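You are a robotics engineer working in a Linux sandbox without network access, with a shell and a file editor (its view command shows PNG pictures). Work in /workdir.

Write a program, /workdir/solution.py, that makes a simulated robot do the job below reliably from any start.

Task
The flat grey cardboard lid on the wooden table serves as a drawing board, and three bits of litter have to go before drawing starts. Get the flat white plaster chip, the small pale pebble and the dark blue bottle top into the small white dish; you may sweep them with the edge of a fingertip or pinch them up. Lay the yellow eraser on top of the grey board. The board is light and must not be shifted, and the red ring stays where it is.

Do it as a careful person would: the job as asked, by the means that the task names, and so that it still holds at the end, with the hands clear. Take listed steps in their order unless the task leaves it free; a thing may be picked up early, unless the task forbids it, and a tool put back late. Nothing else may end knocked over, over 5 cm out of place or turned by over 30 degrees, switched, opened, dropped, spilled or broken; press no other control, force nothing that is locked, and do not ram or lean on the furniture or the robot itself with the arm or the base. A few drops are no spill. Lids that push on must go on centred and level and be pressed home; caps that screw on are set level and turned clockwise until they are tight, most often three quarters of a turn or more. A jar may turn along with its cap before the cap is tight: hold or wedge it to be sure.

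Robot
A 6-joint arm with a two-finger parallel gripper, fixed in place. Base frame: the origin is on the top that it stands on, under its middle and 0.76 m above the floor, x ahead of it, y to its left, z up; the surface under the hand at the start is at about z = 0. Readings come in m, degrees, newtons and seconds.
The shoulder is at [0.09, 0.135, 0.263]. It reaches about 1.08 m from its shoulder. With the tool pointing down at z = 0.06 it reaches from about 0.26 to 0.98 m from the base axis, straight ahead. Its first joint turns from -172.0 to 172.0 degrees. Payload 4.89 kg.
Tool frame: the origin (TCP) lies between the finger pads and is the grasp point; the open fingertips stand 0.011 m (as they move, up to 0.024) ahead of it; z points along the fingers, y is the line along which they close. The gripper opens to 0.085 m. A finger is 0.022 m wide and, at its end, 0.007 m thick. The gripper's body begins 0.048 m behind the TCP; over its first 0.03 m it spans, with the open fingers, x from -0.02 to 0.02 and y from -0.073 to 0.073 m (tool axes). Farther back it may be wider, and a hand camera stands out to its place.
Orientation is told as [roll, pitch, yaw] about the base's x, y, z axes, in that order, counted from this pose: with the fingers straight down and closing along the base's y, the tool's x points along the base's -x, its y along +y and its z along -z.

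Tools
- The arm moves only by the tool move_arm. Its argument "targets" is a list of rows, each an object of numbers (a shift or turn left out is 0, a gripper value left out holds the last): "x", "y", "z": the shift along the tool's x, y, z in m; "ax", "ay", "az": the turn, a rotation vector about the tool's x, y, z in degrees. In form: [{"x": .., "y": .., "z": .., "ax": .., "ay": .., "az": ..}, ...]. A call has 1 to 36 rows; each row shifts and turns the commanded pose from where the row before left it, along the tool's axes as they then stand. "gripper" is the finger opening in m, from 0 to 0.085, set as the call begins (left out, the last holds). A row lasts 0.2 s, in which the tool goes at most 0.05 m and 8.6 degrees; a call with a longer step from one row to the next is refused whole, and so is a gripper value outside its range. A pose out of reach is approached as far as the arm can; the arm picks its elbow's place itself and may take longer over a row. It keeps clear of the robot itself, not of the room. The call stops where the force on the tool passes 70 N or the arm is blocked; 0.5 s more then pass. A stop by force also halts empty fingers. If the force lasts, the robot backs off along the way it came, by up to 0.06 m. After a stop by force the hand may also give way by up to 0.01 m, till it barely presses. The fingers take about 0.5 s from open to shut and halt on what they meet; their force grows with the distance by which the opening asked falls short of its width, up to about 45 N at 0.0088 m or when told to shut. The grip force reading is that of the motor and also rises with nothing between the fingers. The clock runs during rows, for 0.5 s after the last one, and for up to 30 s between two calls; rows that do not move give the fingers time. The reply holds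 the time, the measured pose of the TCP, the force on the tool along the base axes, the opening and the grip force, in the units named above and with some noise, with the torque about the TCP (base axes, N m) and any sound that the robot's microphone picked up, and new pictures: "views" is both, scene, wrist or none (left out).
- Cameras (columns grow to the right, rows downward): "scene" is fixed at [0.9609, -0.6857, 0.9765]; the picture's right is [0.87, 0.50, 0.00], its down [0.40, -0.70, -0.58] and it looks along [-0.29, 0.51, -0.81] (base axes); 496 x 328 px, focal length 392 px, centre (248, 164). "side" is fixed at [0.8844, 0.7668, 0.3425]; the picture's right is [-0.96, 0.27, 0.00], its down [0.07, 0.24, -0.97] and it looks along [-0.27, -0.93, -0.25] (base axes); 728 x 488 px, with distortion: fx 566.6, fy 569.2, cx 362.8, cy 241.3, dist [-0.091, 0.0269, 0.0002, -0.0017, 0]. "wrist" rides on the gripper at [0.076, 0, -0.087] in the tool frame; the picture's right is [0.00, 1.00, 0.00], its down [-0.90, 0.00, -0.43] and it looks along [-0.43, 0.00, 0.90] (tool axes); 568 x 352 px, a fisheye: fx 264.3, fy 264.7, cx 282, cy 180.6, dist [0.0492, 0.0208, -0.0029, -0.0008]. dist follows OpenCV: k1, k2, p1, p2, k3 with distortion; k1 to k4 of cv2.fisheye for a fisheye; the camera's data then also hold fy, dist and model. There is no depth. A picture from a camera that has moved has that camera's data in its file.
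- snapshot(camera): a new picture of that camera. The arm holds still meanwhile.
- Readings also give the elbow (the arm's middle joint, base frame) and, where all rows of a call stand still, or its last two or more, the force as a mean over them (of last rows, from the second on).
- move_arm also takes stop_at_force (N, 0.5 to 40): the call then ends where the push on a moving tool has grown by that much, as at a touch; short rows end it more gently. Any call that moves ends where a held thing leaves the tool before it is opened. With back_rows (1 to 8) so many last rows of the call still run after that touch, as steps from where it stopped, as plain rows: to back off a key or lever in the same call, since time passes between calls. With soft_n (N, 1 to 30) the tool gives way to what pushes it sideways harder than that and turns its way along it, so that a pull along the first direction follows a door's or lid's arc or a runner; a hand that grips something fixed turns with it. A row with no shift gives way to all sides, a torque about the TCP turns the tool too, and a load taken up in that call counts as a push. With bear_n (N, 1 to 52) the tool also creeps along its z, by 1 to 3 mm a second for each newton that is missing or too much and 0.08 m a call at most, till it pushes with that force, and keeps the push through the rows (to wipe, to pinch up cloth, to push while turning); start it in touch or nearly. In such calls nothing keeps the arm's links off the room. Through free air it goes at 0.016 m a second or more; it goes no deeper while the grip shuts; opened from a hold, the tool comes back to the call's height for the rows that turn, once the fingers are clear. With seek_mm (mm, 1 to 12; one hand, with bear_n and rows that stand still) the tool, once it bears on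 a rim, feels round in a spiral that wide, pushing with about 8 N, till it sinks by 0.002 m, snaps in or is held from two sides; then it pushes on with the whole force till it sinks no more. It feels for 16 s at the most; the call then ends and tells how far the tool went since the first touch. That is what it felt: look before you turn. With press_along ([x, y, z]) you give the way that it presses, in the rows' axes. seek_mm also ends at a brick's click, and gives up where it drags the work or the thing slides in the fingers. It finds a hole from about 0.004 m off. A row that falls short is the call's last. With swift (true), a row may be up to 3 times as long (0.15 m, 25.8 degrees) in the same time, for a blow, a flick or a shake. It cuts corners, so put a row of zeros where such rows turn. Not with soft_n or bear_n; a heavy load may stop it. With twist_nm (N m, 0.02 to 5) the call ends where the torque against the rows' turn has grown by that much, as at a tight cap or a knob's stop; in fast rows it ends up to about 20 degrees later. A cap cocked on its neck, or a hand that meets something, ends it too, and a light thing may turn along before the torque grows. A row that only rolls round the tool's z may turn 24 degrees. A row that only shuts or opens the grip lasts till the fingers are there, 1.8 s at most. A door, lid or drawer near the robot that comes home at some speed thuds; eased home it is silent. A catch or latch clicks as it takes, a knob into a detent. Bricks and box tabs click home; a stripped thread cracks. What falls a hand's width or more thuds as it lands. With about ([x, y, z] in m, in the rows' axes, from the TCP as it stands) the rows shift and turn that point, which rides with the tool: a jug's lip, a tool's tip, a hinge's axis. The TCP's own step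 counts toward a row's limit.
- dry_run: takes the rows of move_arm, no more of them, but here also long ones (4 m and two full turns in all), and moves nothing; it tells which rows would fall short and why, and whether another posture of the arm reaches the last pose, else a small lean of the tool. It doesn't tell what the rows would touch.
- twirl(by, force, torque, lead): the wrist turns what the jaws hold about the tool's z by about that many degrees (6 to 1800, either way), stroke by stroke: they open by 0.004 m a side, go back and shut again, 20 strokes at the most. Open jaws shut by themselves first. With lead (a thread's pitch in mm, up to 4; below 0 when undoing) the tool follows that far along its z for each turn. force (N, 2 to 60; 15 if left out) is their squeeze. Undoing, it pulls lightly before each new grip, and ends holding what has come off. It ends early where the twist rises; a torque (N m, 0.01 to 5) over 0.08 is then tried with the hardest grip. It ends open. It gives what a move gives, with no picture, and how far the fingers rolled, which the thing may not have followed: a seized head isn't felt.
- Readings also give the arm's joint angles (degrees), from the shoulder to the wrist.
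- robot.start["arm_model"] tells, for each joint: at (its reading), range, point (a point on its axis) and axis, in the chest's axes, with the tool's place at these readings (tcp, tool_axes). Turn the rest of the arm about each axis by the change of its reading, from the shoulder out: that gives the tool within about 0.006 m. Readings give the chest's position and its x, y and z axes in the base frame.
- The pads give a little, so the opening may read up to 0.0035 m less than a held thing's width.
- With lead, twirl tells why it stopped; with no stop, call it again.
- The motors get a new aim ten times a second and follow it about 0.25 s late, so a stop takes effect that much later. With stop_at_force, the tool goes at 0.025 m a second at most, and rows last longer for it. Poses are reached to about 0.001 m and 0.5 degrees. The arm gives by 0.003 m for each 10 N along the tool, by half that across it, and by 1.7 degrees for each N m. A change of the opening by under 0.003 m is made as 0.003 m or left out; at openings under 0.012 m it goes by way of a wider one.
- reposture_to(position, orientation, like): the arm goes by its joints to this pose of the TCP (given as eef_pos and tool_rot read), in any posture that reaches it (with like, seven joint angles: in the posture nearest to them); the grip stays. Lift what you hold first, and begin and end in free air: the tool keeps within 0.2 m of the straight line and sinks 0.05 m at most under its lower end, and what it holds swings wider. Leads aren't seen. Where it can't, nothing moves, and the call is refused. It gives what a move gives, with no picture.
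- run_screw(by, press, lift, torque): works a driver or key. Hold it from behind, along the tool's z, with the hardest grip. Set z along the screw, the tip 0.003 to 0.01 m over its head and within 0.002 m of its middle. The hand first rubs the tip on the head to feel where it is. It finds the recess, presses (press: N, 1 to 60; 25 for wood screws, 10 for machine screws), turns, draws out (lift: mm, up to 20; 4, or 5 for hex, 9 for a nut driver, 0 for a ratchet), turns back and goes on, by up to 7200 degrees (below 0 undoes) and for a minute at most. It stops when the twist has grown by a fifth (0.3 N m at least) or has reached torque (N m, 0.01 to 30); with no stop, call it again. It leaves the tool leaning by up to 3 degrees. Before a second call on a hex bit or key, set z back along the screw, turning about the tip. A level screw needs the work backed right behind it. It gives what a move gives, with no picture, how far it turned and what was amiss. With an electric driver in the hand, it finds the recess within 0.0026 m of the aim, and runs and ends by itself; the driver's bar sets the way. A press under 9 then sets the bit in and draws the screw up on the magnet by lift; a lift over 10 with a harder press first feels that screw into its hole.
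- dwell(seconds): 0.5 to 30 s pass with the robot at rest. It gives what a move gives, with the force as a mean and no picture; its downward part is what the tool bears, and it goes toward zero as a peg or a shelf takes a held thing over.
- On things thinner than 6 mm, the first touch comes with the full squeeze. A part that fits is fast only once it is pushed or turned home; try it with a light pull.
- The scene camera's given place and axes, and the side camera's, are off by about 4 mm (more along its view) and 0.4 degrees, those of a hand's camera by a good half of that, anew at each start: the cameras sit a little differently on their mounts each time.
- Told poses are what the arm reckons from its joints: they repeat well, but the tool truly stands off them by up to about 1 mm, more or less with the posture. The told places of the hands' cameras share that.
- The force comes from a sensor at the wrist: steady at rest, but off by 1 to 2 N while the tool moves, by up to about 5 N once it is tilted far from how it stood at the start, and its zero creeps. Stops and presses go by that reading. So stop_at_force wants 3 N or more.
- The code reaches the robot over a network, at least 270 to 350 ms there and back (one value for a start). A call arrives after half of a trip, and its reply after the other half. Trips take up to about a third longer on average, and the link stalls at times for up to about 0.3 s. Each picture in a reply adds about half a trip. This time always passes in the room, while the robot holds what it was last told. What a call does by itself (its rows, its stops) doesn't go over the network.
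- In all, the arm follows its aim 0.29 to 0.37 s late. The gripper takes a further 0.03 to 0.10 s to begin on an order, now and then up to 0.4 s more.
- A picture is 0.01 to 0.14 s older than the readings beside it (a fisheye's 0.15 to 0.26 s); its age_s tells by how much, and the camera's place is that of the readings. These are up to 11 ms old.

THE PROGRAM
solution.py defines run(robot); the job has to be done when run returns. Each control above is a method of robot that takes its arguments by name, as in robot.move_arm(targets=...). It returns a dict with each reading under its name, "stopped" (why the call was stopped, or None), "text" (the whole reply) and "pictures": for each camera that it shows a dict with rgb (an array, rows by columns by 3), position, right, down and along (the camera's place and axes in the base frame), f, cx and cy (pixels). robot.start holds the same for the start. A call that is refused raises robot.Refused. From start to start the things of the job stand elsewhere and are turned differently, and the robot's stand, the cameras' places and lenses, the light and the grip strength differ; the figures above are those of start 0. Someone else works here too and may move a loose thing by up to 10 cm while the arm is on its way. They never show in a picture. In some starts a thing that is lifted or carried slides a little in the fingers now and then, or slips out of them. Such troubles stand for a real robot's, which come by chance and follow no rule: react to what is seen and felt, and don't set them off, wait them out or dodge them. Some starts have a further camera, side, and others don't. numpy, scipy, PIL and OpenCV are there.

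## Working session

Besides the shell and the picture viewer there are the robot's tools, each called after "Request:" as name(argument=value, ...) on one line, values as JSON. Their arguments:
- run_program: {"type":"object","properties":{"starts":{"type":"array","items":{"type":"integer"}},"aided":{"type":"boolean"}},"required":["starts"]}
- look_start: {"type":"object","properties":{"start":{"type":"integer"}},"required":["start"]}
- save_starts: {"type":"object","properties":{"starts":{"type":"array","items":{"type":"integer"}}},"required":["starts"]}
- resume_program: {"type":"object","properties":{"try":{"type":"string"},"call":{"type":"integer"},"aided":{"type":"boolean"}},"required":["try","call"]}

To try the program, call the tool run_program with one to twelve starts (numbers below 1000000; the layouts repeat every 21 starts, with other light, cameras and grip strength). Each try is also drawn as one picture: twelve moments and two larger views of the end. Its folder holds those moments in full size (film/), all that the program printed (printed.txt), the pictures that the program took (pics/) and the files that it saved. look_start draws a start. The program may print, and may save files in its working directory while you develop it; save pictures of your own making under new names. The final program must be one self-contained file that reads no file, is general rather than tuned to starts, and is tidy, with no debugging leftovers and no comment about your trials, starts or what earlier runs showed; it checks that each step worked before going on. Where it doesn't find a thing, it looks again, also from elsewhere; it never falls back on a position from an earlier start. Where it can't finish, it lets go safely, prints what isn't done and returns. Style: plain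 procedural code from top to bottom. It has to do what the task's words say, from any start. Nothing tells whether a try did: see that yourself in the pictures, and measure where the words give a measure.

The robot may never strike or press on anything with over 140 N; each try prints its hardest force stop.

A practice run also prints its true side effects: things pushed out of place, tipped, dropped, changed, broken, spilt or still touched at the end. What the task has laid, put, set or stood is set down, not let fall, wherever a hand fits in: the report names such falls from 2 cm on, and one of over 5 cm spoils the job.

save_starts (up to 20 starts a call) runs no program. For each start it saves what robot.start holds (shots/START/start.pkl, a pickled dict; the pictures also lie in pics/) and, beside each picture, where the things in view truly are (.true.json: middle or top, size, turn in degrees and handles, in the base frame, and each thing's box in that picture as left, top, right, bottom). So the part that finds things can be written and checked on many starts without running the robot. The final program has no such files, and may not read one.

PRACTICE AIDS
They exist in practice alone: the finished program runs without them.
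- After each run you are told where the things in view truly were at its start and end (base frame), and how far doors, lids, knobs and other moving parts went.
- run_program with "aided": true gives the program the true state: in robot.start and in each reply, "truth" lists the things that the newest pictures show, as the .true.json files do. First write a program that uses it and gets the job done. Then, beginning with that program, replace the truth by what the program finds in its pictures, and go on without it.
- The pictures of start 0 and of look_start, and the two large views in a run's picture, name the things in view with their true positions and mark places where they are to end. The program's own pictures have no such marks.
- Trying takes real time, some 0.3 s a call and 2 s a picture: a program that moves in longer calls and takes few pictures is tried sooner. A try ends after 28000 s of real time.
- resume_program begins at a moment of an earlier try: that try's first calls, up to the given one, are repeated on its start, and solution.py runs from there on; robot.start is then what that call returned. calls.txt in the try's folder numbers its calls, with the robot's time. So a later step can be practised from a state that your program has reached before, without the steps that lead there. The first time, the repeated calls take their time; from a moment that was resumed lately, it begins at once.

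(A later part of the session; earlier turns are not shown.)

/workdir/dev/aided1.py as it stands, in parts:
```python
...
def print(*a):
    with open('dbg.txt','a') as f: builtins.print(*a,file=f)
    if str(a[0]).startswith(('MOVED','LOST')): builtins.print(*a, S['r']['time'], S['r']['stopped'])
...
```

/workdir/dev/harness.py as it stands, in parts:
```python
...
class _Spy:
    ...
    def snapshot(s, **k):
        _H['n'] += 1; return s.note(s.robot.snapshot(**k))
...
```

Request:
run_program(starts=[9009,9010,9011,9012,9013,9014,9015,9016,9017,9018,9019,9020], aided=false)

```text
start 9009: the program ran to its end; ended at 198 s after 95 calls; force stops 0; side effects: none; picture: runs/028_start9009/film.png
truly, at the start (base frame, m): plaster chip middle [0.834, 0.068, 0.031], turned 76.0 degrees; trinket dish middle [0.388, -0.142, 0.012], turned -163.0 degrees; pebble middle [0.93, 0.032, 0.032], turned 76.0 degrees; bottle top middle [0.856, -0.052, 0.034], turned 76.0 degrees; eraser middle [0.662, -0.502, 0.005], turned 34.0 degrees; shoe box lid middle [0.866, -0.013, 0.014], turned 76.0 degrees
truly, at the end (base frame, m): plaster chip middle [0.38, -0.153, 0.011], turned 66.0 degrees; trinket dish middle [0.388, -0.142, 0.012], turned -163.0 degrees; pebble middle [0.404, -0.133, 0.012], turned 111.0 degrees; bottle top middle [0.379, -0.126, 0.014], turned 21.0 degrees; eraser middle [0.865, -0.015, 0.033], turned 89.0 degrees; shoe box lid middle [0.866, -0.013, 0.014], turned 76.0 degrees
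Done: the litter is in the dish and the eraser lies on the board.

start 9010: the program ran to its end; ended at 203 s after 95 calls; force stops 0; side effects: none; picture: runs/028_start9010/film.png
truly, at the start (base frame, m): plaster chip middle [0.508, -0.268, 0.031], turned 33.0 degrees; trinket dish middle [0.909, -0.258, 0.012], turned -115.0 degrees; pebble middle [0.553, -0.36, 0.032], turned 33.0 degrees; bottle top middle [0.442, -0.371, 0.034], turned 33.0 degrees; eraser middle [0.509, 0.117, 0.005], turned 127.0 degrees; shoe box lid middle [0.476, -0.349, 0.014], turned 33.0 degrees; curtain ring middle [0.65, 0.047, 0.005], turned 0.0 degrees
truly, at the end (base frame, m): plaster chip middle [0.903, -0.271, 0.011], turned 75.0 degrees; trinket dish middle [0.909, -0.258, 0.012], turned -115.0 degrees; pebble middle [0.924, -0.25, 0.012], turned 125.0 degrees; bottle top middle [0.897, -0.243, 0.014], turned 24.0 degrees; eraser middle [0.475, -0.349, 0.033], turned 50.0 degrees; shoe box lid middle [0.476, -0.349, 0.014], turned 33.0 degrees
Done: the litter is in the dish and the eraser lies on the board.

start 9011: the program ran to its end; ended at 202 s after 95 calls; force stops 0; side effects: none; picture: runs/028_start9011/film.png
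truly, at the start (base frame, m): plaster chip middle [0.477, -0.516, 0.031], turned 56.0 degrees; trinket dish middle [0.487, -0.229, 0.012], turned 100.0 degrees; pebble middle [0.555, -0.583, 0.032], turned 56.0 degrees; bottle top middle [0.457, -0.636, 0.034], turned 56.0 degrees; eraser middle [0.217, -0.812, 0.005], turned -39.0 degrees; shoe box lid middle [0.479, -0.603, 0.014], turned 56.0 degrees; curtain ring middle [0.26, -0.417, 0.005], turned 90.0 degrees
truly, at the end (base frame, m): plaster chip middle [0.479, -0.239, 0.011], turned 65.0 degrees; trinket dish middle [0.487, -0.229, 0.012], turned 100.0 degrees; pebble middle [0.503, -0.222, 0.012], turned 109.0 degrees; bottle top middle [0.478, -0.21, 0.014], turned 51.0 degrees; eraser middle [0.479, -0.603, 0.033], turned 35.0 degrees; shoe box lid middle [0.479, -0.603, 0.014], turned 56.0 degrees; curtain ring middle [0.26, -0.417, 0.005], turned 90.0 degrees
Done: the litter is in the dish and the eraser lies on the board.

start 9012: the program ran to its end; ended at 193 s after 95 calls; force stops 0; side effects: none; picture: runs/028_start9012/film.png
truly, at the start (base frame, m): plaster chip middle [0.545, -0.426, 0.031], turned 23.0 degrees; trinket dish middle [0.64, -0.696, 0.012], turned -33.0 degrees; pebble middle [0.575, -0.524, 0.032], turned 23.0 degrees; bottle top middle [0.464, -0.516, 0.034], turned 23.0 degrees; eraser middle [0.64, -0.049, 0.005], turned 134.0 degrees; shoe box lid middle [0.501, -0.5, 0.014], turned 23.0 degrees
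truly, at the end (base frame, m): plaster chip middle [0.628, -0.702, 0.011], turned 38.0 degrees; trinket dish middle [0.64, -0.696, 0.012], turned -33.0 degrees; pebble middle [0.66, -0.697, 0.012], turned 93.0 degrees; bottle top middle [0.638, -0.677, 0.014], turned -11.0 degrees; eraser middle [0.502, -0.5, 0.033], turned 41.0 degrees; shoe box lid middle [0.501, -0.5, 0.014], turned 23.0 degrees; curtain ring middle [0.713, -0.302, 0.005], turned -45.0 degrees
Done: the litter is in the dish and the eraser lies on the board.

start 9013: the program ran to its end; ended at 207 s after 96 calls; force stops 1, the hardest at 82 N; side effects: none; picture: runs/028_start9013/film.png
truly, at the start (base frame, m): plaster chip middle [0.337, -0.234, 0.031], turned 92.0 degrees; trinket dish middle [0.759, -0.572, 0.012], turned -101.0 degrees; pebble middle [0.439, -0.243, 0.032], turned 92.0 degrees; bottle top middle [0.391, -0.343, 0.034], turned 92.0 degrees; eraser middle [0.748, -0.083, 0.005], turned 84.0 degrees; shoe box lid middle [0.39, -0.303, 0.014], turned 92.0 degrees
truly, at the end (base frame, m): plaster chip middle [0.748, -0.581, 0.011], turned 47.0 degrees; trinket dish middle [0.759, -0.572, 0.012], turned -101.0 degrees; pebble middle [0.776, -0.569, 0.012], turned 99.0 degrees; bottle top middle [0.754, -0.555, 0.014], turned 67.0 degrees; eraser middle [0.388, -0.303, 0.033], turned 47.0 degrees; shoe box lid middle [0.39, -0.303, 0.014], turned 92.0 degrees; curtain ring middle [0.698, -0.287, 0.005], turned -45.0 degrees
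The plaster chip slipped out of the fingers.
Done: the litter is in the dish and the eraser lies on the board.

start 9014: the program ran to its end; ended at 204 s after 95 calls; force stops 0; side effects: none; picture: runs/028_start9014/film.png
truly, at the start (base frame, m): plaster chip middle [0.808, -0.047, 0.031], turned 74.0 degrees; trinket dish middle [0.54, 0.146, 0.012], turned 94.0 degrees; pebble middle [0.903, -0.086, 0.032], turned 74.0 degrees; bottle top middle [0.826, -0.167, 0.034], turned 74.0 degrees; eraser middle [0.513, -0.312, 0.005], turned 114.0 degrees; shoe box lid middle [0.837, -0.129, 0.014], turned 74.0 degrees; curtain ring middle [0.516, -0.149, 0.005], turned 135.0 degrees
truly, at the end (base frame, m): plaster chip middle [0.543, 0.134, 0.011], turned 105.0 degrees; trinket dish middle [0.54, 0.146, 0.012], turned 94.0 degrees; pebble middle [0.547, 0.163, 0.012], turned 152.0 degrees; bottle top middle [0.521, 0.154, 0.014], turned 51.0 degrees; eraser middle [0.835, -0.128, 0.033], turned 81.0 degrees; shoe box lid middle [0.837, -0.129, 0.014], turned 74.0 degrees; curtain ring middle [0.516, -0.149, 0.005], turned 135.0 degrees
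Done: the litter is in the dish and the eraser lies on the board.

start 9015: the program ran to its end; ended at 204 s after 95 calls; force stops 0; side effects: none; picture: runs/028_start9015/film.png
truly, at the start (base frame, m): plaster chip middle [0.436, -0.261, 0.031], turned -45.0 degrees; trinket dish middle [0.488, -0.404, 0.012], turned 136.0 degrees; pebble middle [0.356, -0.325, 0.032], turned -45.0 degrees; bottle top middle [0.322, -0.218, 0.034], turned -45.0 degrees; eraser middle [0.586, -0.025, 0.005], turned -95.0 degrees; shoe box lid middle [0.35, -0.247, 0.014], turned -45.0 degrees
truly, at the end (base frame, m): plaster chip middle [0.482, -0.417, 0.011], turned -132.0 degrees; trinket dish middle [0.488, -0.404, 0.012], turned 136.0 degrees; pebble middle [0.504, -0.403, 0.012], turned 97.0 degrees; bottle top middle [0.484, -0.386, 0.014], turned -79.0 degrees; eraser middle [0.348, -0.248, 0.033], turned -131.0 degrees; shoe box lid middle [0.35, -0.247, 0.014], turned -45.0 degrees; curtain ring middle [0.607, -0.197, 0.005], turned -45.0 degrees
Done: the litter is in the dish and the eraser lies on the board.

start 9016: the program ran to its end; ended at 204 s after 95 calls; force stops 0; side effects: none; picture: runs/028_start9016/film.png
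truly, at the start (base frame, m): plaster chip middle [0.562, -0.174, 0.031], turned -45.0 degrees; trinket dish middle [0.432, -0.415, 0.012], turned -77.0 degrees; pebble middle [0.482, -0.238, 0.032], turned -45.0 degrees; bottle top middle [0.448, -0.131, 0.034], turned -45.0 degrees; eraser middle [0.564, 0.036, 0.005], turned 159.0 degrees; shoe box lid middle [0.477, -0.16, 0.014], turned -45.0 degrees; curtain ring middle [0.717, -0.131, 0.005], turned -45.0 degrees
truly, at the end (base frame, m): plaster chip middle [0.426, -0.426, 0.011], turned -140.0 degrees; trinket dish middle [0.432, -0.415, 0.012], turned -77.0 degrees; pebble middle [0.448, -0.415, 0.012], turned -83.0 degrees; bottle top middle [0.433, -0.395, 0.014], turned -109.0 degrees; eraser middle [0.479, -0.16, 0.033], turned 69.0 degrees; shoe box lid middle [0.477, -0.16, 0.014], turned -45.0 degrees; curtain ring middle [0.717, -0.131, 0.005], turned -45.0 degrees
Done: the litter is in the dish and the eraser lies on the board.

start 9017: the program ran to its end; ended at 189 s after 95 calls; force stops 0; side effects: none; picture: runs/028_start9017/film.png
truly, at the start (base frame, m): plaster chip middle [0.312, -0.39, 0.031], turned -173.0 degrees; trinket dish middle [0.606, -0.473, 0.012], turned 155.0 degrees; pebble middle [0.311, -0.287, 0.032], turned -173.0 degrees; bottle top middle [0.415, -0.327, 0.034], turned -173.0 degrees; eraser middle [0.598, -0.242, 0.005], turned 143.0 degrees; shoe box lid middle [0.376, -0.331, 0.014], turned -173.0 degrees; curtain ring middle [0.666, -0.256, 0.005], turned -45.0 degrees
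truly, at the end (base frame, m): plaster chip middle [0.599, -0.485, 0.011], turned -132.0 degrees; trinket dish middle [0.606, -0.473, 0.012], turned 155.0 degrees; pebble middle [0.62, -0.469, 0.012], turned -76.0 degrees; bottle top middle [0.599, -0.455, 0.014], turned 164.0 degrees; eraser middle [0.374, -0.329, 0.033], turned -137.0 degrees; shoe box lid middle [0.375, -0.332, 0.014], turned -173.0 degrees; curtain ring middle [0.666, -0.256, 0.005], turned -45.0 degrees
Done: the litter is in the dish and the eraser lies on the board.

start 9018: the program ran to its end; ended at 211 s after 95 calls; force stops 0; side effects: none; picture: runs/028_start9018/film.png
truly, at the start (base frame, m): plaster chip middle [0.544, -0.448, 0.031], turned -36.0 degrees; trinket dish middle [0.792, -0.448, 0.012], turned 168.0 degrees; pebble middle [0.475, -0.524, 0.032], turned -36.0 degrees; bottle top middle [0.425, -0.425, 0.034], turned -36.0 degrees; eraser middle [0.712, -0.182, 0.005], turned 56.0 degrees; shoe box lid middle [0.457, -0.448, 0.014], turned -36.0 degrees
truly, at the end (base frame, m): plaster chip middle [0.784, -0.457, 0.011], turned 61.0 degrees; trinket dish middle [0.792, -0.448, 0.012], turned 168.0 degrees; pebble middle [0.809, -0.444, 0.012], turned 107.0 degrees; bottle top middle [0.786, -0.43, 0.014], turned -52.0 degrees; eraser middle [0.455, -0.446, 0.033], turned 42.0 degrees; shoe box lid middle [0.457, -0.448, 0.014], turned -36.0 degrees
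Done: the litter is in the dish and the eraser lies on the board.

start 9019: the program ran to its end; ended at 200 s after 95 calls; force stops 0; side effects: none; picture: runs/028_start9019/film.png
truly, at the start (base frame, m): plaster chip middle [0.812, -0.131, 0.031], turned -144.0 degrees; trinket dish middle [0.568, 0.244, 0.012], turned 160.0 degrees; pebble middle [0.761, -0.042, 0.032], turned -144.0 degrees; bottle top middle [0.872, -0.025, 0.034], turned -144.0 degrees; eraser middle [0.39, -0.286, 0.005], turned -151.0 degrees; shoe box lid middle [0.839, -0.049, 0.014], turned -144.0 degrees; curtain ring middle [0.46, -0.035, 0.005], turned 135.0 degrees
truly, at the end (base frame, m): plaster chip middle [0.575, 0.234, 0.011], turned -65.0 degrees; trinket dish middle [0.568, 0.244, 0.012], turned 160.0 degrees; pebble middle [0.57, 0.258, 0.012], turned -10.0 degrees; bottle top middle [0.549, 0.245, 0.016], turned -141.0 degrees; eraser middle [0.838, -0.049, 0.033], turned -94.0 degrees; shoe box lid middle [0.839, -0.049, 0.014], turned -144.0 degrees; curtain ring middle [0.46, -0.035, 0.005], turned 135.0 degrees
Done: the litter is in the dish and the eraser lies on the board.

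start 9020: the program ran to its end; ended at 201 s after 95 calls; force stops 0; side effects: none; picture: runs/028_start9020/film.png
truly, at the start (base frame, m): plaster chip middle [0.417, -0.059, 0.031], turned 168.0 degrees; trinket dish middle [0.773, 0.008, 0.012], turned -138.0 degrees; pebble middle [0.449, 0.038, 0.032], turned 168.0 degrees; bottle top middle [0.535, -0.032, 0.034], turned 168.0 degrees; eraser middle [0.499, 0.339, 0.005], turned 57.0 degrees; shoe box lid middle [0.496, -0.024, 0.014], turned 168.0 degrees; curtain ring middle [0.476, 0.29, 0.005], turned 0.0 degrees
truly, at the end (base frame, m): plaster chip middle [0.773, -0.006, 0.011], turned 91.0 degrees; trinket dish middle [0.773, 0.008, 0.012], turned -138.0 degrees; pebble middle [0.787, 0.02, 0.012], turned 145.0 degrees; bottle top middle [0.759, 0.02, 0.014], turned 141.0 degrees; eraser middle [0.496, -0.024, 0.033], turned -93.0 degrees; shoe box lid middle [0.496, -0.024, 0.014], turned 168.0 degrees; curtain ring middle [0.476, 0.29, 0.005], turned 0.0 degrees
Done: the litter is in the dish and the eraser lies on the board.
```

```bash
cd /workdir && cat dev/build.sh && ls dev && cat dev/harness*.py 2>/dev/null | head -150
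```

```text
#!/bin/bash
# usage: build.sh 'FAULTS dict'  -> solution.py with the harness
cd /workdir; { cat dev/prog.py; echo "FAULTS = ${1:-{\}}"; cat dev/harness.py; } > solution.py; python3 -c "import solution"
a0.txt
a1.txt
a2.txt
aided1.py
base.py
base2.py
build.sh
cast.pkl
data.py
dm.py
final_candidate.py
fp.pkl
fpm.py
harness.py
ld.py
lm.py
logm.py
m1.png
m2.png
m3.png
mont.py
peb.py
pebv.pkl
pm.py
prog.py
prog_v0.py
prog_v3.py
prog_v4.py
prog_v5.py
stats.py
t1011.py
t_aug.py
t_big.py
t_case.py
t_case2.py
t_cast.py
t_dish.py
t_er.py
t_er2.py
t_fp.py
t_geo.py
t_noise.py
t_pack.py
t_pack2.py
t_pale.py
t_pale2.py
t_pale3.py
t_small.py
t_small2.py
t_small3.py
t_wood.py
vis0.py
vision.py

# ================= development harness =================
import pickle as _pickle, builtins as _b, traceback as _tb, time as _time
_H = {'log': [], 'T': {}, 'r': None, 'job': None, 'stack': [], 'n': 0, 'faults': FAULTS, 'used': set()}
def _dbg(*a):
    with open('dbg.txt', 'a') as f: _b.print(f"{_H['r']['time']:6.1f} #{_H['n']}", '  ' * len(_H['stack']), *a, file=f)
def _fmt(v):
    if isinstance(v, dict) and 'kind' in v:
        n = {BOARD: 'shoe box lid', DISH: 'trinket dish', RING: 'curtain ring'}.get(v['kind'], v['kind']); t = _H['T'].get(n)
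        e = '' if not t else f" err {np.round(1000 * (v['centre'] - t['centre'][:2]), 1)} {wrap(v['angle'] - t['yaw'] - (0 if v['kind'] == BOARD else 90)):.0f}deg"
        return f"<{v['kind']} {np.round(v['centre'], 3)} a{v['angle']:.0f} g{v['ground']} {1000*v['length']:.0f}x{1000*v['width']:.0f} s{v.get('score', 0):.3f}{e}>"
    if isinstance(v, dict) and 'robot' in v: return ''
    if isinstance(v, dict) and 'rgb' in v: return 'pic'
    if isinstance(v, dict): return _fmt(list(v.values()))
    if isinstance(v, (list, tuple)): return '[' + ' '.join(map(_fmt, v)) + ']'
    if isinstance(v, (np.ndarray, float, np.floating)): return str(np.round(v, 4))
    return str(v)
def _trace(name, enter=True):
    f = globals()[name]
    def g(*a, **k):
        if a and isinstance(a[0], dict) and 'robot' in a[0]: _H['job'] = a[0]
        if enter: _dbg(name, ' '.join(map(_fmt, a)))
        _H['stack'].append(name + (' ' + (a[1] if isinstance(a[1], str) else a[1].get('kind', '')) if len(a) > 1 and isinstance(a[1], (str, dict)) else ''))
        try: out = f(*a, **k)
        finally: _H['stack'].pop()
        if out is not None or not enter: _dbg(name, '->', _fmt(out))
        if name == 'calibrate_wrist_camera': _dbg('mount', _fmt(a[0]['mount_error']))
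        return out
    globals()[name] = g
for _n in 'survey calibrate_wrist_camera close_in search look_over_board look_into_dish pick_up put_in_dish put_on_board set_down release clear_away lay_eraser inspect'.split(): _trace(_n)
for _n in 'sightings dish_contents plan_grasp spot_in_dish feel_down fingertip_height'.split(): _trace(_n, False)
class _Spy:
    def __init__(s, robot):
        s.robot = robot; s.Refused = robot.Refused; s.start = s.note(robot.start)
    def note(s, r):
        for t in r.get('truth') or []:
            old = _H['T'].get(t['name'])
            if old and distance(old['centre'], t['centre']) > 0.004: _dbg('TRUTH', t['name'], old['centre'], '->', t['centre'], 'tilt', t.get('tilt'))
            _H['T'][t['name']] = t
        if 'eef_pos' in r: _H['r'] = r
        if r.get('pictures'):
            rr = {k: v for k, v in {**_H['r'], **r}.items() if k != 'pictures'}
            rr['pictures'] = {c: {**p, 'rgb': cv2.imencode('.png', p['rgb'])[1]} for c, p in r['pictures'].items()}
            _H['log'].append(dict(tag='/'.join(_H['stack']), r=rr, T=dict(_H['T']), n=_H['n'], mount=None if not _H['job'] else _H['job']['mount_error'].copy()))
        return {k: v for k, v in r.items() if k != 'truth'}
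    def move_arm(s, **k):
        job = _H['job']
        if job and job['load'] and len(k['targets']) > 5 and 'stop_at_force' not in k:
            kind = job['load']['kind']
            if kind in _H['faults'] and kind not in _H['used'] and 'put' in ' '.join(_H['stack']):
                _H['used'].add(kind); n = max(1, int(len(k['targets']) * _H['faults'][kind])); _H['n'] += 2
                s.note(s.robot.move_arm(targets=k['targets'][:n]))
                r = s.note(s.robot.move_arm(targets=k['targets'][n:n + 2] or [{}], gripper=min(job['opening'] + 0.012, 0.085)))
                _dbg('INJECTED DROP', kind); r['grip_width'] = job['opening']; r['gripper_force'] = 0; r['stopped'] = 'injected'
                return r
        _H['n'] += 1; r = s.note(s.robot.move_arm(**k))
        _dbg('.', len(k['targets']), {a: _fmt(b) for a, b in k.items() if a != 'targets'} or '', r['eef_pos'], r['tool_rot'], 'F', r['wrist_force'], 'w', r['grip_width'], r['gripper_force'], (r['stopped'] or '')[:60], r.get('sound', '') or '')
        return r
    def snapshot(s, **k):
        _H['n'] += 1; return s.note(s.robot.snapshot(**k))
_run = run
def run(robot):
    try: _run(_Spy(robot))
    except Exception:
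        _tb.print_exc(); raise
    finally:
        _pickle.dump(_H['log'], open('log.pkl', 'wb')); _b.print('t', _H['r']['time'], 'calls', _H['n'], 'cpu', round(_time.process_time()))

# virtual displacements: the program's belief is shifted, as if the thing had been moved since it was seen
_rng = None
def _shift(size):
    global _rng
    _rng = _rng or np.random.default_rng(int(abs(_H['r']['eef_pos'][0] * 1e4 + _H['r']['time'] * 10)))
    return size * unit(_rng.uniform(0, 360))
def _once(tag):
    if tag[0] not in _H['faults'] or tag in _H['used']: return False
    _H['used'].add(tag); _dbg('VIRTUAL', tag); return True
def _before(name, hook):
    f = globals()[name]
    def g(*a):
        return f(*(hook(*a) or a))
    globals()[name] = g
def _stale(job, kind, size=0.1):
    if kind in job['known']: job['known'][kind] = {**job['known'][kind], 'centre': job['known'][kind]['centre'] + _shift(size)}
def _hA(job, kind=ERASER):
    if _once(('A', kind)): _stale(job, kind)
def _hE(job, kind=ERASER):
    if _once(('E', kind)):
        d = _shift(0.1)
        for k in (BOARD, *LITTER):
            if k in job['known'] and job['known'][k]['ground'] == BOARD_TOP or k == BOARD: job['known'][k] = {**job['known'][k], 'centre': job['known'][k]['centre'] + d}
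def _hB(job, thing):
    if _once(('B', thing['kind'])):
        for _ in range(200):
            c = thing['centre'] + _shift(_rng.uniform(0.03, 0.1) if _rng else 0.06)
            o = outside(job['known'][BOARD], c)
            if (o < -0.03 if thing['ground'] else o > 0.05) and np.hypot(*c) < 0.98 and all(distance(c, t['centre']) > 0.05 for k, t in job['known'].items() if k not in (BOARD, thing['kind'])): break
        thing = {**thing, 'centre': c}; job['known'][thing['kind']] = thing
        return job, thing
def _hC(job):
    if _once(('C', job['load']['kind'])): _stale(job, DISH)
def _hD(job, spot, yaw, ground):
    if job['load'] and ground == DISH_FLOOR and _once(('D', job['load']['kind'])):
        d = _shift(_H['faults']['D'][LITTER.index(job['load']['kind'])]); job['known'][DISH] = {**job['known'][DISH], 'centre': job['known'][DISH]['centre'] + d}
        return job, spot + d, yaw, ground
for _n, _h in (('clear_away', _hA), ('lay_eraser', _hA), ('clear_away', _hE), ('pick_up', _hB), ('put_in_dish', _hC), ('set_down', _hD)): _before(_n, _h)
```

```bash
cd /workdir && sed -n 1,45p runs/028_start9013/calls.txt | cut -c1-260; ls runs/028_start9013 runs/028_start9013/pics
```

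```text
1 6.0 s move_arm
2 6.4 s snapshot
3 9.8 s move_arm
4 10.1 s snapshot
5 15.5 s move_arm
6 15.8 s snapshot
7 19.3 s move_arm
8 19.6 s snapshot
9 24.4 s move_arm
10 24.7 s snapshot
11 27.4 s move_arm
12 27.8 s snapshot
13 30.4 s move_arm
14 30.8 s snapshot
15 32.9 s move_arm
16 34.9 s move_arm
17 40.5 s move_arm
18 41.7 s move_arm
19 43.1 s move_arm
20 44.7 s move_arm
21 50.4 s move_arm
22 50.8 s snapshot
23 52.7 s move_arm
24 54.7 s move_arm
25 58.8 s move_arm
26 60.2 s move_arm
27 61.4 s move_arm
28 62.8 s move_arm
29 65.0 s move_arm
30 67.1 s move_arm
31 67.4 s snapshot
32 71.5 s move_arm
33 71.8 s snapshot
34 73.5 s move_arm
35 73.8 s snapshot
36 75.3 s move_arm
37 77.3 s move_arm
38 82.7 s move_arm
39 83.9 s move_arm
40 85.3 s move_arm
41 86.8 s move_arm
42 91.8 s move_arm
43 92.1 s snapshot
44 95.7 s move_arm
45 97.9 s move_arm
runs/028_start9013:
calls.txt
film
film.png
pics
printed.txt
solution.py

runs/028_start9013/pics:
000_scene.json
000_scene.png
000_side.json
000_side.png
000_wrist.json
000_wrist.png
003_wrist.json
003_wrist.png
005_wrist.json
005_wrist.png
008_wrist.json
008_wrist.png
010_wrist.json
010_wrist.png
013_wrist.json
013_wrist.png
015_wrist.json
015_wrist.png
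018_wrist.json
018_wrist.png
028_wrist.json
028_wrist.png
039_wrist.json
039_wrist.png
042_wrist.json
042_wrist.png
044_wrist.json
044_wrist.png
055_wrist.json
055_wrist.png
066_wrist.json
066_wrist.png
068_wrist.json
068_wrist.png
071_wrist.json
071_wrist.png
081_wrist.json
081_wrist.png
090_wrist.json
090_wrist.png
093_wrist.json
093_wrist.png
095_wrist.json
095_wrist.png
097_wrist.json
097_wrist.png
114_wrist.json
114_wrist.png
117_wrist.json
117_wrist.png
119_wrist.json
119_wrist.png
```

View /workdir/runs/028_start9013/film.png

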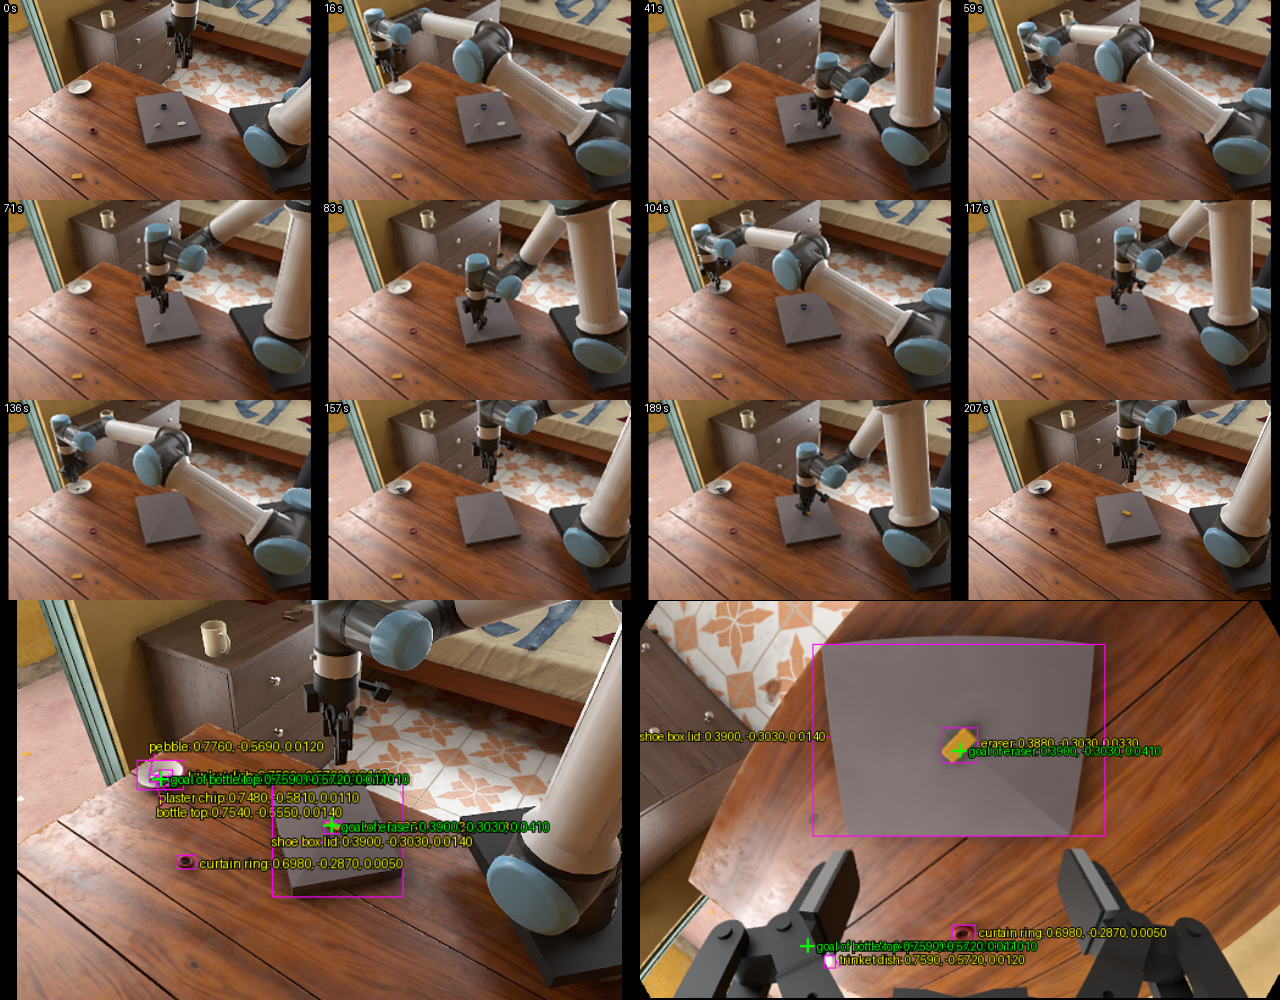

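```bash
cd /workdir && cp dev/prog.py dev/prog_v6.py && dev/build.sh "{}" && echo built
```

```text
built
```

Request:
run_program(starts=[9013], aided=true)

```text
start 9013: the program ran to its end; ended at 204 s after 95 calls; force stops 0; side effects: none; picture: runs/029_start9013/film.png
truly, at the start (base frame, m): plaster chip middle [0.337, -0.234, 0.031], turned 92.0 degrees; trinket dish middle [0.759, -0.572, 0.012], turned -101.0 degrees; pebble middle [0.439, -0.243, 0.032], turned 92.0 degrees; bottle top middle [0.391, -0.343, 0.034], turned 92.0 degrees; eraser middle [0.748, -0.083, 0.005], turned 84.0 degrees; shoe box lid middle [0.39, -0.303, 0.014], turned 92.0 degrees
truly, at the end (base frame, m): plaster chip middle [0.749, -0.581, 0.011], turned 50.0 degrees; trinket dish middle [0.759, -0.572, 0.012], turned -101.0 degrees; pebble middle [0.776, -0.571, 0.012], turned 105.0 degrees; bottle top middle [0.755, -0.555, 0.014], turned 68.0 degrees; eraser middle [0.388, -0.303, 0.033], turned 47.0 degrees; shoe box lid middle [0.39, -0.303, 0.014], turned 92.0 degrees; curtain ring middle [0.698, -0.287, 0.005], turned -45.0 degrees
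Done: the litter is in the dish and the eraser lies on the board.
t 204.0 calls 95 cpu 10
```

```bash
cd /workdir && cat > solution.py <<'EOF'
def run(robot):
    print(robot.start['text'])
    print(robot.start['stopped'])
    robot.snapshot(camera='wrist')
    robot.snapshot(camera='side')
EOF
```

```text
(no output)
```

Request:
resume_program(try="028_start9013", call=24, aided=true)

```text
start 9013: the program ran to its end; ended at 56 s after 2 calls; force stops 0; side effects: none; picture: runs/030_start9013/film.png
truly, at the start (base frame, m): plaster chip middle [0.337, -0.234, 0.031], turned 92.0 degrees; trinket dish middle [0.759, -0.572, 0.012], turned -101.0 degrees; pebble middle [0.439, -0.243, 0.032], turned 92.0 degrees; bottle top middle [0.391, -0.343, 0.034], turned 92.0 degrees; eraser middle [0.748, -0.083, 0.005], turned 84.0 degrees; shoe box lid middle [0.39, -0.303, 0.014], turned 92.0 degrees
truly, at the end (base frame, m): plaster chip middle [0.748, -0.58, 0.026], turned 48.0 degrees; trinket dish middle [0.759, -0.572, 0.012], turned -101.0 degrees; pebble middle [0.439, -0.243, 0.032], turned 92.0 degrees; bottle top middle [0.391, -0.343, 0.034], turned 92.0 degrees; eraser middle [0.748, -0.083, 0.005], turned 84.0 degrees; shoe box lid middle [0.39, -0.303, 0.014], turned 92.0 degrees; curtain ring middle [0.698, -0.287, 0.005], turned -45.0 degrees
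time: 54.7
eef_pos: [0.7498, -0.5816, 0.05]
tool_rot: [-0.3, 0.0, -39.5]
wrist_force: [-0.4, -0.1, 0.3]
moment: [0.02, -0.07, 0.01]
grip_width: 0.0189
gripper_force: 17.0
joint angles: [-48.6, 74.5, 0.0, 28.0, 102.5, 90.3, -9.1]
elbow: [0.336, -0.303, 0.3769]
joints allow a turn about the tool's z of: [180.0, -160.0]
chest position: [0.0001, -0.0001, 0.2628]
chest axes: [[1.0, 0.0, 0.0], [0.0, 1.0, 0.0], [0.0, 0.0, 1.0]]
None
```

Request:
resume_program(try="028_start9013", call=25, aided=true)

```text
start 9013: the program ran to its end; ended at 60 s after 2 calls; force stops 1, the hardest at 82 N; side effects: litter is still touched; picture: runs/031_start9013/film.png
truly, at the start (base frame, m): plaster chip middle [0.337, -0.234, 0.031], turned 92.0 degrees; trinket dish middle [0.759, -0.572, 0.012], turned -101.0 degrees; pebble middle [0.439, -0.243, 0.032], turned 92.0 degrees; bottle top middle [0.391, -0.343, 0.034], turned 92.0 degrees; eraser middle [0.748, -0.083, 0.005], turned 84.0 degrees; shoe box lid middle [0.39, -0.303, 0.014], turned 92.0 degrees
truly, at the end (base frame, m): plaster chip middle [0.749, -0.58, 0.011], turned 48.0 degrees; trinket dish middle [0.759, -0.572, 0.012], turned -101.0 degrees; pebble middle [0.439, -0.243, 0.032], turned 92.0 degrees; bottle top middle [0.391, -0.343, 0.034], turned 92.0 degrees; eraser middle [0.748, -0.083, 0.005], turned 84.0 degrees; shoe box lid middle [0.39, -0.303, 0.014], turned 92.0 degrees; curtain ring middle [0.698, -0.287, 0.005], turned -45.0 degrees
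time: 58.8
eef_pos: [0.75, -0.5816, 0.0364]
tool_rot: [-0.3, 0.0, -39.5]
wrist_force: [-0.4, -0.2, 1.1]
moment: [0.03, -0.08, 0.0]
grip_width: 0.0128
gripper_force: 0.0
joint angles: [-48.6, 75.4, 0.0, 28.2, 103.6, 90.3, -9.1]
elbow: [0.337, -0.304, 0.3699]
joints allow a turn about the tool's z of: [180.0, -160.0]
chest position: [0.0001, -0.0001, 0.2628]
chest axes: [[1.0, 0.0, 0.0], [0.0, 1.0, 0.0], [0.0, 0.0, 1.0]]
stops so far: 1, the hardest at 82 N
stopped in row 17: the force on the tool passed its limit at 82 N (the readings are from after the stop); the commanded pose is now the measured one
stopped in row 17: the force on the tool passed its limit at 82 N (the readings are from after the stop); the commanded pose is now the measured one
```

Request:
resume_program(try="028_start9013", call=26, aided=true)

```text
start 9013: the program ran to its end; ended at 61 s after 2 calls; force stops 1, the hardest at 82 N; side effects: litter is still touched; picture: runs/032_start9013/film.png
truly, at the start (base frame, m): plaster chip middle [0.337, -0.234, 0.031], turned 92.0 degrees; trinket dish middle [0.759, -0.572, 0.012], turned -101.0 degrees; pebble middle [0.439, -0.243, 0.032], turned 92.0 degrees; bottle top middle [0.391, -0.343, 0.034], turned 92.0 degrees; eraser middle [0.748, -0.083, 0.005], turned 84.0 degrees; shoe box lid middle [0.39, -0.303, 0.014], turned 92.0 degrees
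truly, at the end (base frame, m): plaster chip middle [0.749, -0.581, 0.01], turned 47.0 degrees; trinket dish middle [0.759, -0.572, 0.012], turned -101.0 degrees; pebble middle [0.439, -0.243, 0.032], turned 92.0 degrees; bottle top middle [0.391, -0.343, 0.034], turned 92.0 degrees; eraser middle [0.748, -0.083, 0.005], turned 84.0 degrees; shoe box lid middle [0.39, -0.303, 0.014], turned 92.0 degrees; curtain ring middle [0.698, -0.287, 0.005], turned -45.0 degrees
time: 60.2
eef_pos: [0.7499, -0.5816, 0.0364]
tool_rot: [-0.3, 0.0, -39.5]
wrist_force: [-0.5, 0.1, 0.5]
mean force: [-0.4, 0.05, 0.76]
moment: [0.0, -0.06, -0.01]
grip_width: 0.008
gripper_force: 0.1
joint angles: [-48.6, 75.4, 0.0, 28.2, 103.6, 90.3, -9.1]
elbow: [0.3371, -0.3041, 0.37]
joints allow a turn about the tool's z of: [180.0, -160.0]
chest position: [0.0001, -0.0001, 0.2628]
chest axes: [[1.0, 0.0, 0.0], [0.0, 1.0, 0.0], [0.0, 0.0, 1.0]]
stops so far: 1, the hardest at 82 N
None
```

```bash
cd /workdir && cp dev/prog.py solution.py && sed -n 24,40p runs/029_start9013/dbg.txt | cut -c1-200; grep -n "set_down" -A14 runs/029_start9013/dbg.txt | head -40 | cut -c1-230
```

```text
  23.0 #10    close_in  <plaster chip [ 0.338 -0.235] a-178 g0.028 39x20 s0.998 err [ 0.7 -0.9] 0deg>
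  26.0 #11      . 4 {'gripper': '0.085'} [0.3379, -0.236, 0.1546] [-0.2, -0.1, 2.1] F [-0.2, -0.2, 0.0] w 0.0852 0.1  
  26.0 #12      sightings -> [<plaster chip [ 0.338 -0.234] a-178 g0.028 39x20 s0.992 err [ 1.1 -0.5] 0deg>]
  28.1 #13      . 2 {'gripper': '0.085'} [0.3371, -0.2342, 0.0925] [0.1, 0.2, 2.1] F [-0.4, 0.0, 0.5] w 0.0852 0.1  
  28.1 #14      sightings -> [<plaster chip [ 0.338 -0.234] a-179 g0.028 40x19 s0.997 err [ 1.3 -0.2] -1deg>]
  28.1 #14    close_in -> <plaster chip [ 0.338 -0.234] a-179 g0.028 40x19 s0.997 err [ 1.3 -0.2] -1deg>
  28.1 #14    pick_up  <plaster chip [ 0.338 -0.234] a-179 g0.028 40x19 s0.997 err [ 1.3 -0.2] -1deg>
  28.1 #14      plan_grasp -> [[ 0.3383 -0.2342] 1.3754 0.041 0.019]
  30.6 #15      . 1 {'gripper': '0.041'} [0.3393, -0.2346, 0.0928] [0.1, 0.2, 1.5] F [-0.5, -0.1, 0.0] w 0.0411 0.0  
  32.6 #16        . 5 {'stop_at_force': '3'} [0.3379, -0.2341, 0.0698] [0.0, -0.3, 1.5] F [-0.4, 0.1, -0.1] w 0.0411 0.1  
  37.8 #17        . 29 {'stop_at_force': '3'} [0.3377, -0.2332, 0.0502] [0.1, 0.2, 1.5] F [-0.1, 0.2, 0.1] w 0.0411 0.1 stopped in row 22: the force on the tool changed by as much  
  37.8 #17      feel_down -> True
  37.8 #17      fingertip_height -> 0.0276
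  37.8 #17      fingertip_height -> 0.0276
  37.8 #17      fingertip_height -> 0.0258
  39.0 #18      . 1  [0.3387, -0.2344, 0.0531] [0.1, 0.2, 1.5] F [-0.3, 0.0, -0.2] w 0.0411 0.1  
  40.5 #19      . 1 {'gripper': '0.014'} [0.3386, -0.2344, 0.0533] [0.0, -0.3, 1.0] F [-0.3, 0.1, -0.1] w 0.0192 18.3  
51:  47.7 #22      set_down  [ 0.75   -0.5821] -39.3275 0.008
52-  47.7 #23        TRUTH plaster chip [0.781, -0.587, 0.047] -> [0.748, -0.581, 0.049] tilt 1
53-  50.0 #23        . 2  [0.7493, -0.5827, 0.0715] [0.0, 0.2, -39.2] F [-0.4, 0.4, 0.1] w 0.0192 18.8  
54-  52.0 #24          . 5 {'stop_at_force': '3'} [0.7503, -0.5821, 0.05] [0.0, 0.3, -39.2] F [0.0, -0.3, 0.2] w 0.0192 18.6  
55-  57.0 #25          . 29 {'stop_at_force': '3'} [0.7508, -0.5817, 0.0326] [-0.2, -0.4, -39.2] F [-0.3, -0.1, 0.7] w 0.0189 18.9 stopped in row 21: the force on the tool changed by as much  
56-  57.0 #25        feel_down -> True
57-  57.0 #25        release 
58-  58.2 #26          . 1  [0.751, -0.5818, 0.0346] [0.0, 0.3, -39.2] F [-0.4, -0.1, -0.1] w 0.0189 18.7  
59-  59.7 #27          . 1 {'gripper': '0.0239'} [0.751, -0.5819, 0.0345] [0.0, 0.3, -39.2] F [-0.3, 0.0, 0.1] w 0.024 0.1  
60-  61.9 #28          . 6  [0.7509, -0.5819, 0.0797] [0.3, -0.2, -39.2] F [-0.4, 0.0, 0.0] w 0.024 0.0  
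61-  61.9 #28    look_into_dish  [plaster chip]
62-  61.9 #28      close_in  <dish [ 0.758 -0.572] a0 g0.0 110x110 s0.943 err [-0.8 -0.1] 11deg>
63-  64.0 #29        . 2 {'gripper': '0.085'} [0.7797, -0.59, 0.1039] [-0.8, -5.2, -39.5] F [-0.1, 0.0, 0.2] w 0.0852 0.0  
64-  64.0 #30        sightings -> [<dish [ 0.757 -0.571] a0 g0.0 110x110 s0.881 err [-1.8  0.9] 11deg>]
65-  64.0 #30      close_in -> <dish [ 0.757 -0.571] a0 g0.0 110x110 s0.881 err [-1.8  0.9] 11deg>
--
97:  89.2 #42      set_down  [ 0.7741 -0.5689] 23.7216 0.008
98-  89.2 #43        TRUTH pebble [0.781, -0.591, 0.052] -> [0.775, -0.569, 0.051] tilt 19
99-  93.0 #43        . 10  [0.7738, -0.5681, 0.0714] [-0.6, -0.3, 23.7] F [-0.3, -0.3, 0.1] w 0.0151 18.4  
100-  95.0 #44          . 5 {'stop_at_force': '3'} [0.7739, -0.5686, 0.0503] [-0.3, 0.1, 23.6] F [-0.1, 0.1, 0.0] w 0.0151 18.2  
101- 100.1 #45          . 30 {'stop_at_force': '3'} [0.7736, -0.5691, 0.0328] [0.1, -0.2, 23.6] F [-0.1, 0.0, 0.5] w 0.0151 18.5 stopped in row 21: the force on the tool changed by as much  
102- 100.1 #45        feel_down -> True
103- 100.1 #45        release 
104- 101.3 #46          . 1  [0.774, -0.5692, 0.0348] [0.4, 0.2, 23.6] F [-0.1, 0.2, -0.1] w 0.0151 18.4  
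105- 102.7 #47          . 1 {'gripper': '0.0201'} [0.774, -0.5692, 0.0347] [0.4, 0.2, 23.6] F [-0.2, 0.0, 0.0] w 0.0201 0.1  
106- 104.9 #48          . 6  [0.774, -0.5692, 0.0791] [-0.7, -0.4, 23.6] F [-0.4, 0.5, 0.0] w 0.0201 0.0  
107- 104.9 #48    look_into_dish  [pebble]
108- 104.9 #48      close_in  <dish [ 0.758 -0.571] a0 g0.0 110x110 s0.937 err [-0.8  0.9] 11deg>
109- 107.8 #49        . 9 {'gripper': '0.085'} [0.7797, -0.5885, 0.1044] [-0.8, -4.8, -39.3] F [-0.4, 0.8, 0.1] w 0.0852 0.2  
110- 107.8 #50        sightings -> [<dish [ 0.757 -0.571] a0 g0.0 110x110 s0.876 err [-1.8  0.9] 11deg>]
111- 107.8 #50      close_in -> <dish [ 0.757 -0.571] a0 g0.0 110x110 s0.876 err [-1.8  0.9] 11deg>
--
143: 132.6 #62      set_down  [ 0.7543 -0.5545] -72.3275 0.008
144- 132.6 #63        TRUTH bottle top [0.782, -0.588, 0.051] -> [0.754, -0.554, 0.051] tilt 0
145- 135.5 #63        . 5  [0.7536, -0.5544, 0.072] [-0.1, 0.0, -72.2] F [-0.4, 0.2, 0.1] w 0.0272 19.3  
146- 137.4 #64          . 5 {'stop_at_force': '3'} [0.7548, -0.555, 0.0493] [-0.1, 0.0, -72.1] F [-0.5, 0.3, 0.1] w 0.0272 18.8  
147- 141.8 #65          . 29 {'stop_at_force': '3'} [0.7548, -0.5551, 0.0359] [0.1, -0.1, -72.5] F [-0.1, 0.0, 0.9] w 0.0272 18.7 stopped in row 17: the force on the tool changed by as much  
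148- 141.8 #65        feel_down -> True
149- 141.8 #65        release 
150- 143.0 #66          . 1  [0.7546, -0.5552, 0.0379] [0.1, -0.1, -72.5] F [-0.4, 0.1, 0.0] w 0.0272 18.5  
```

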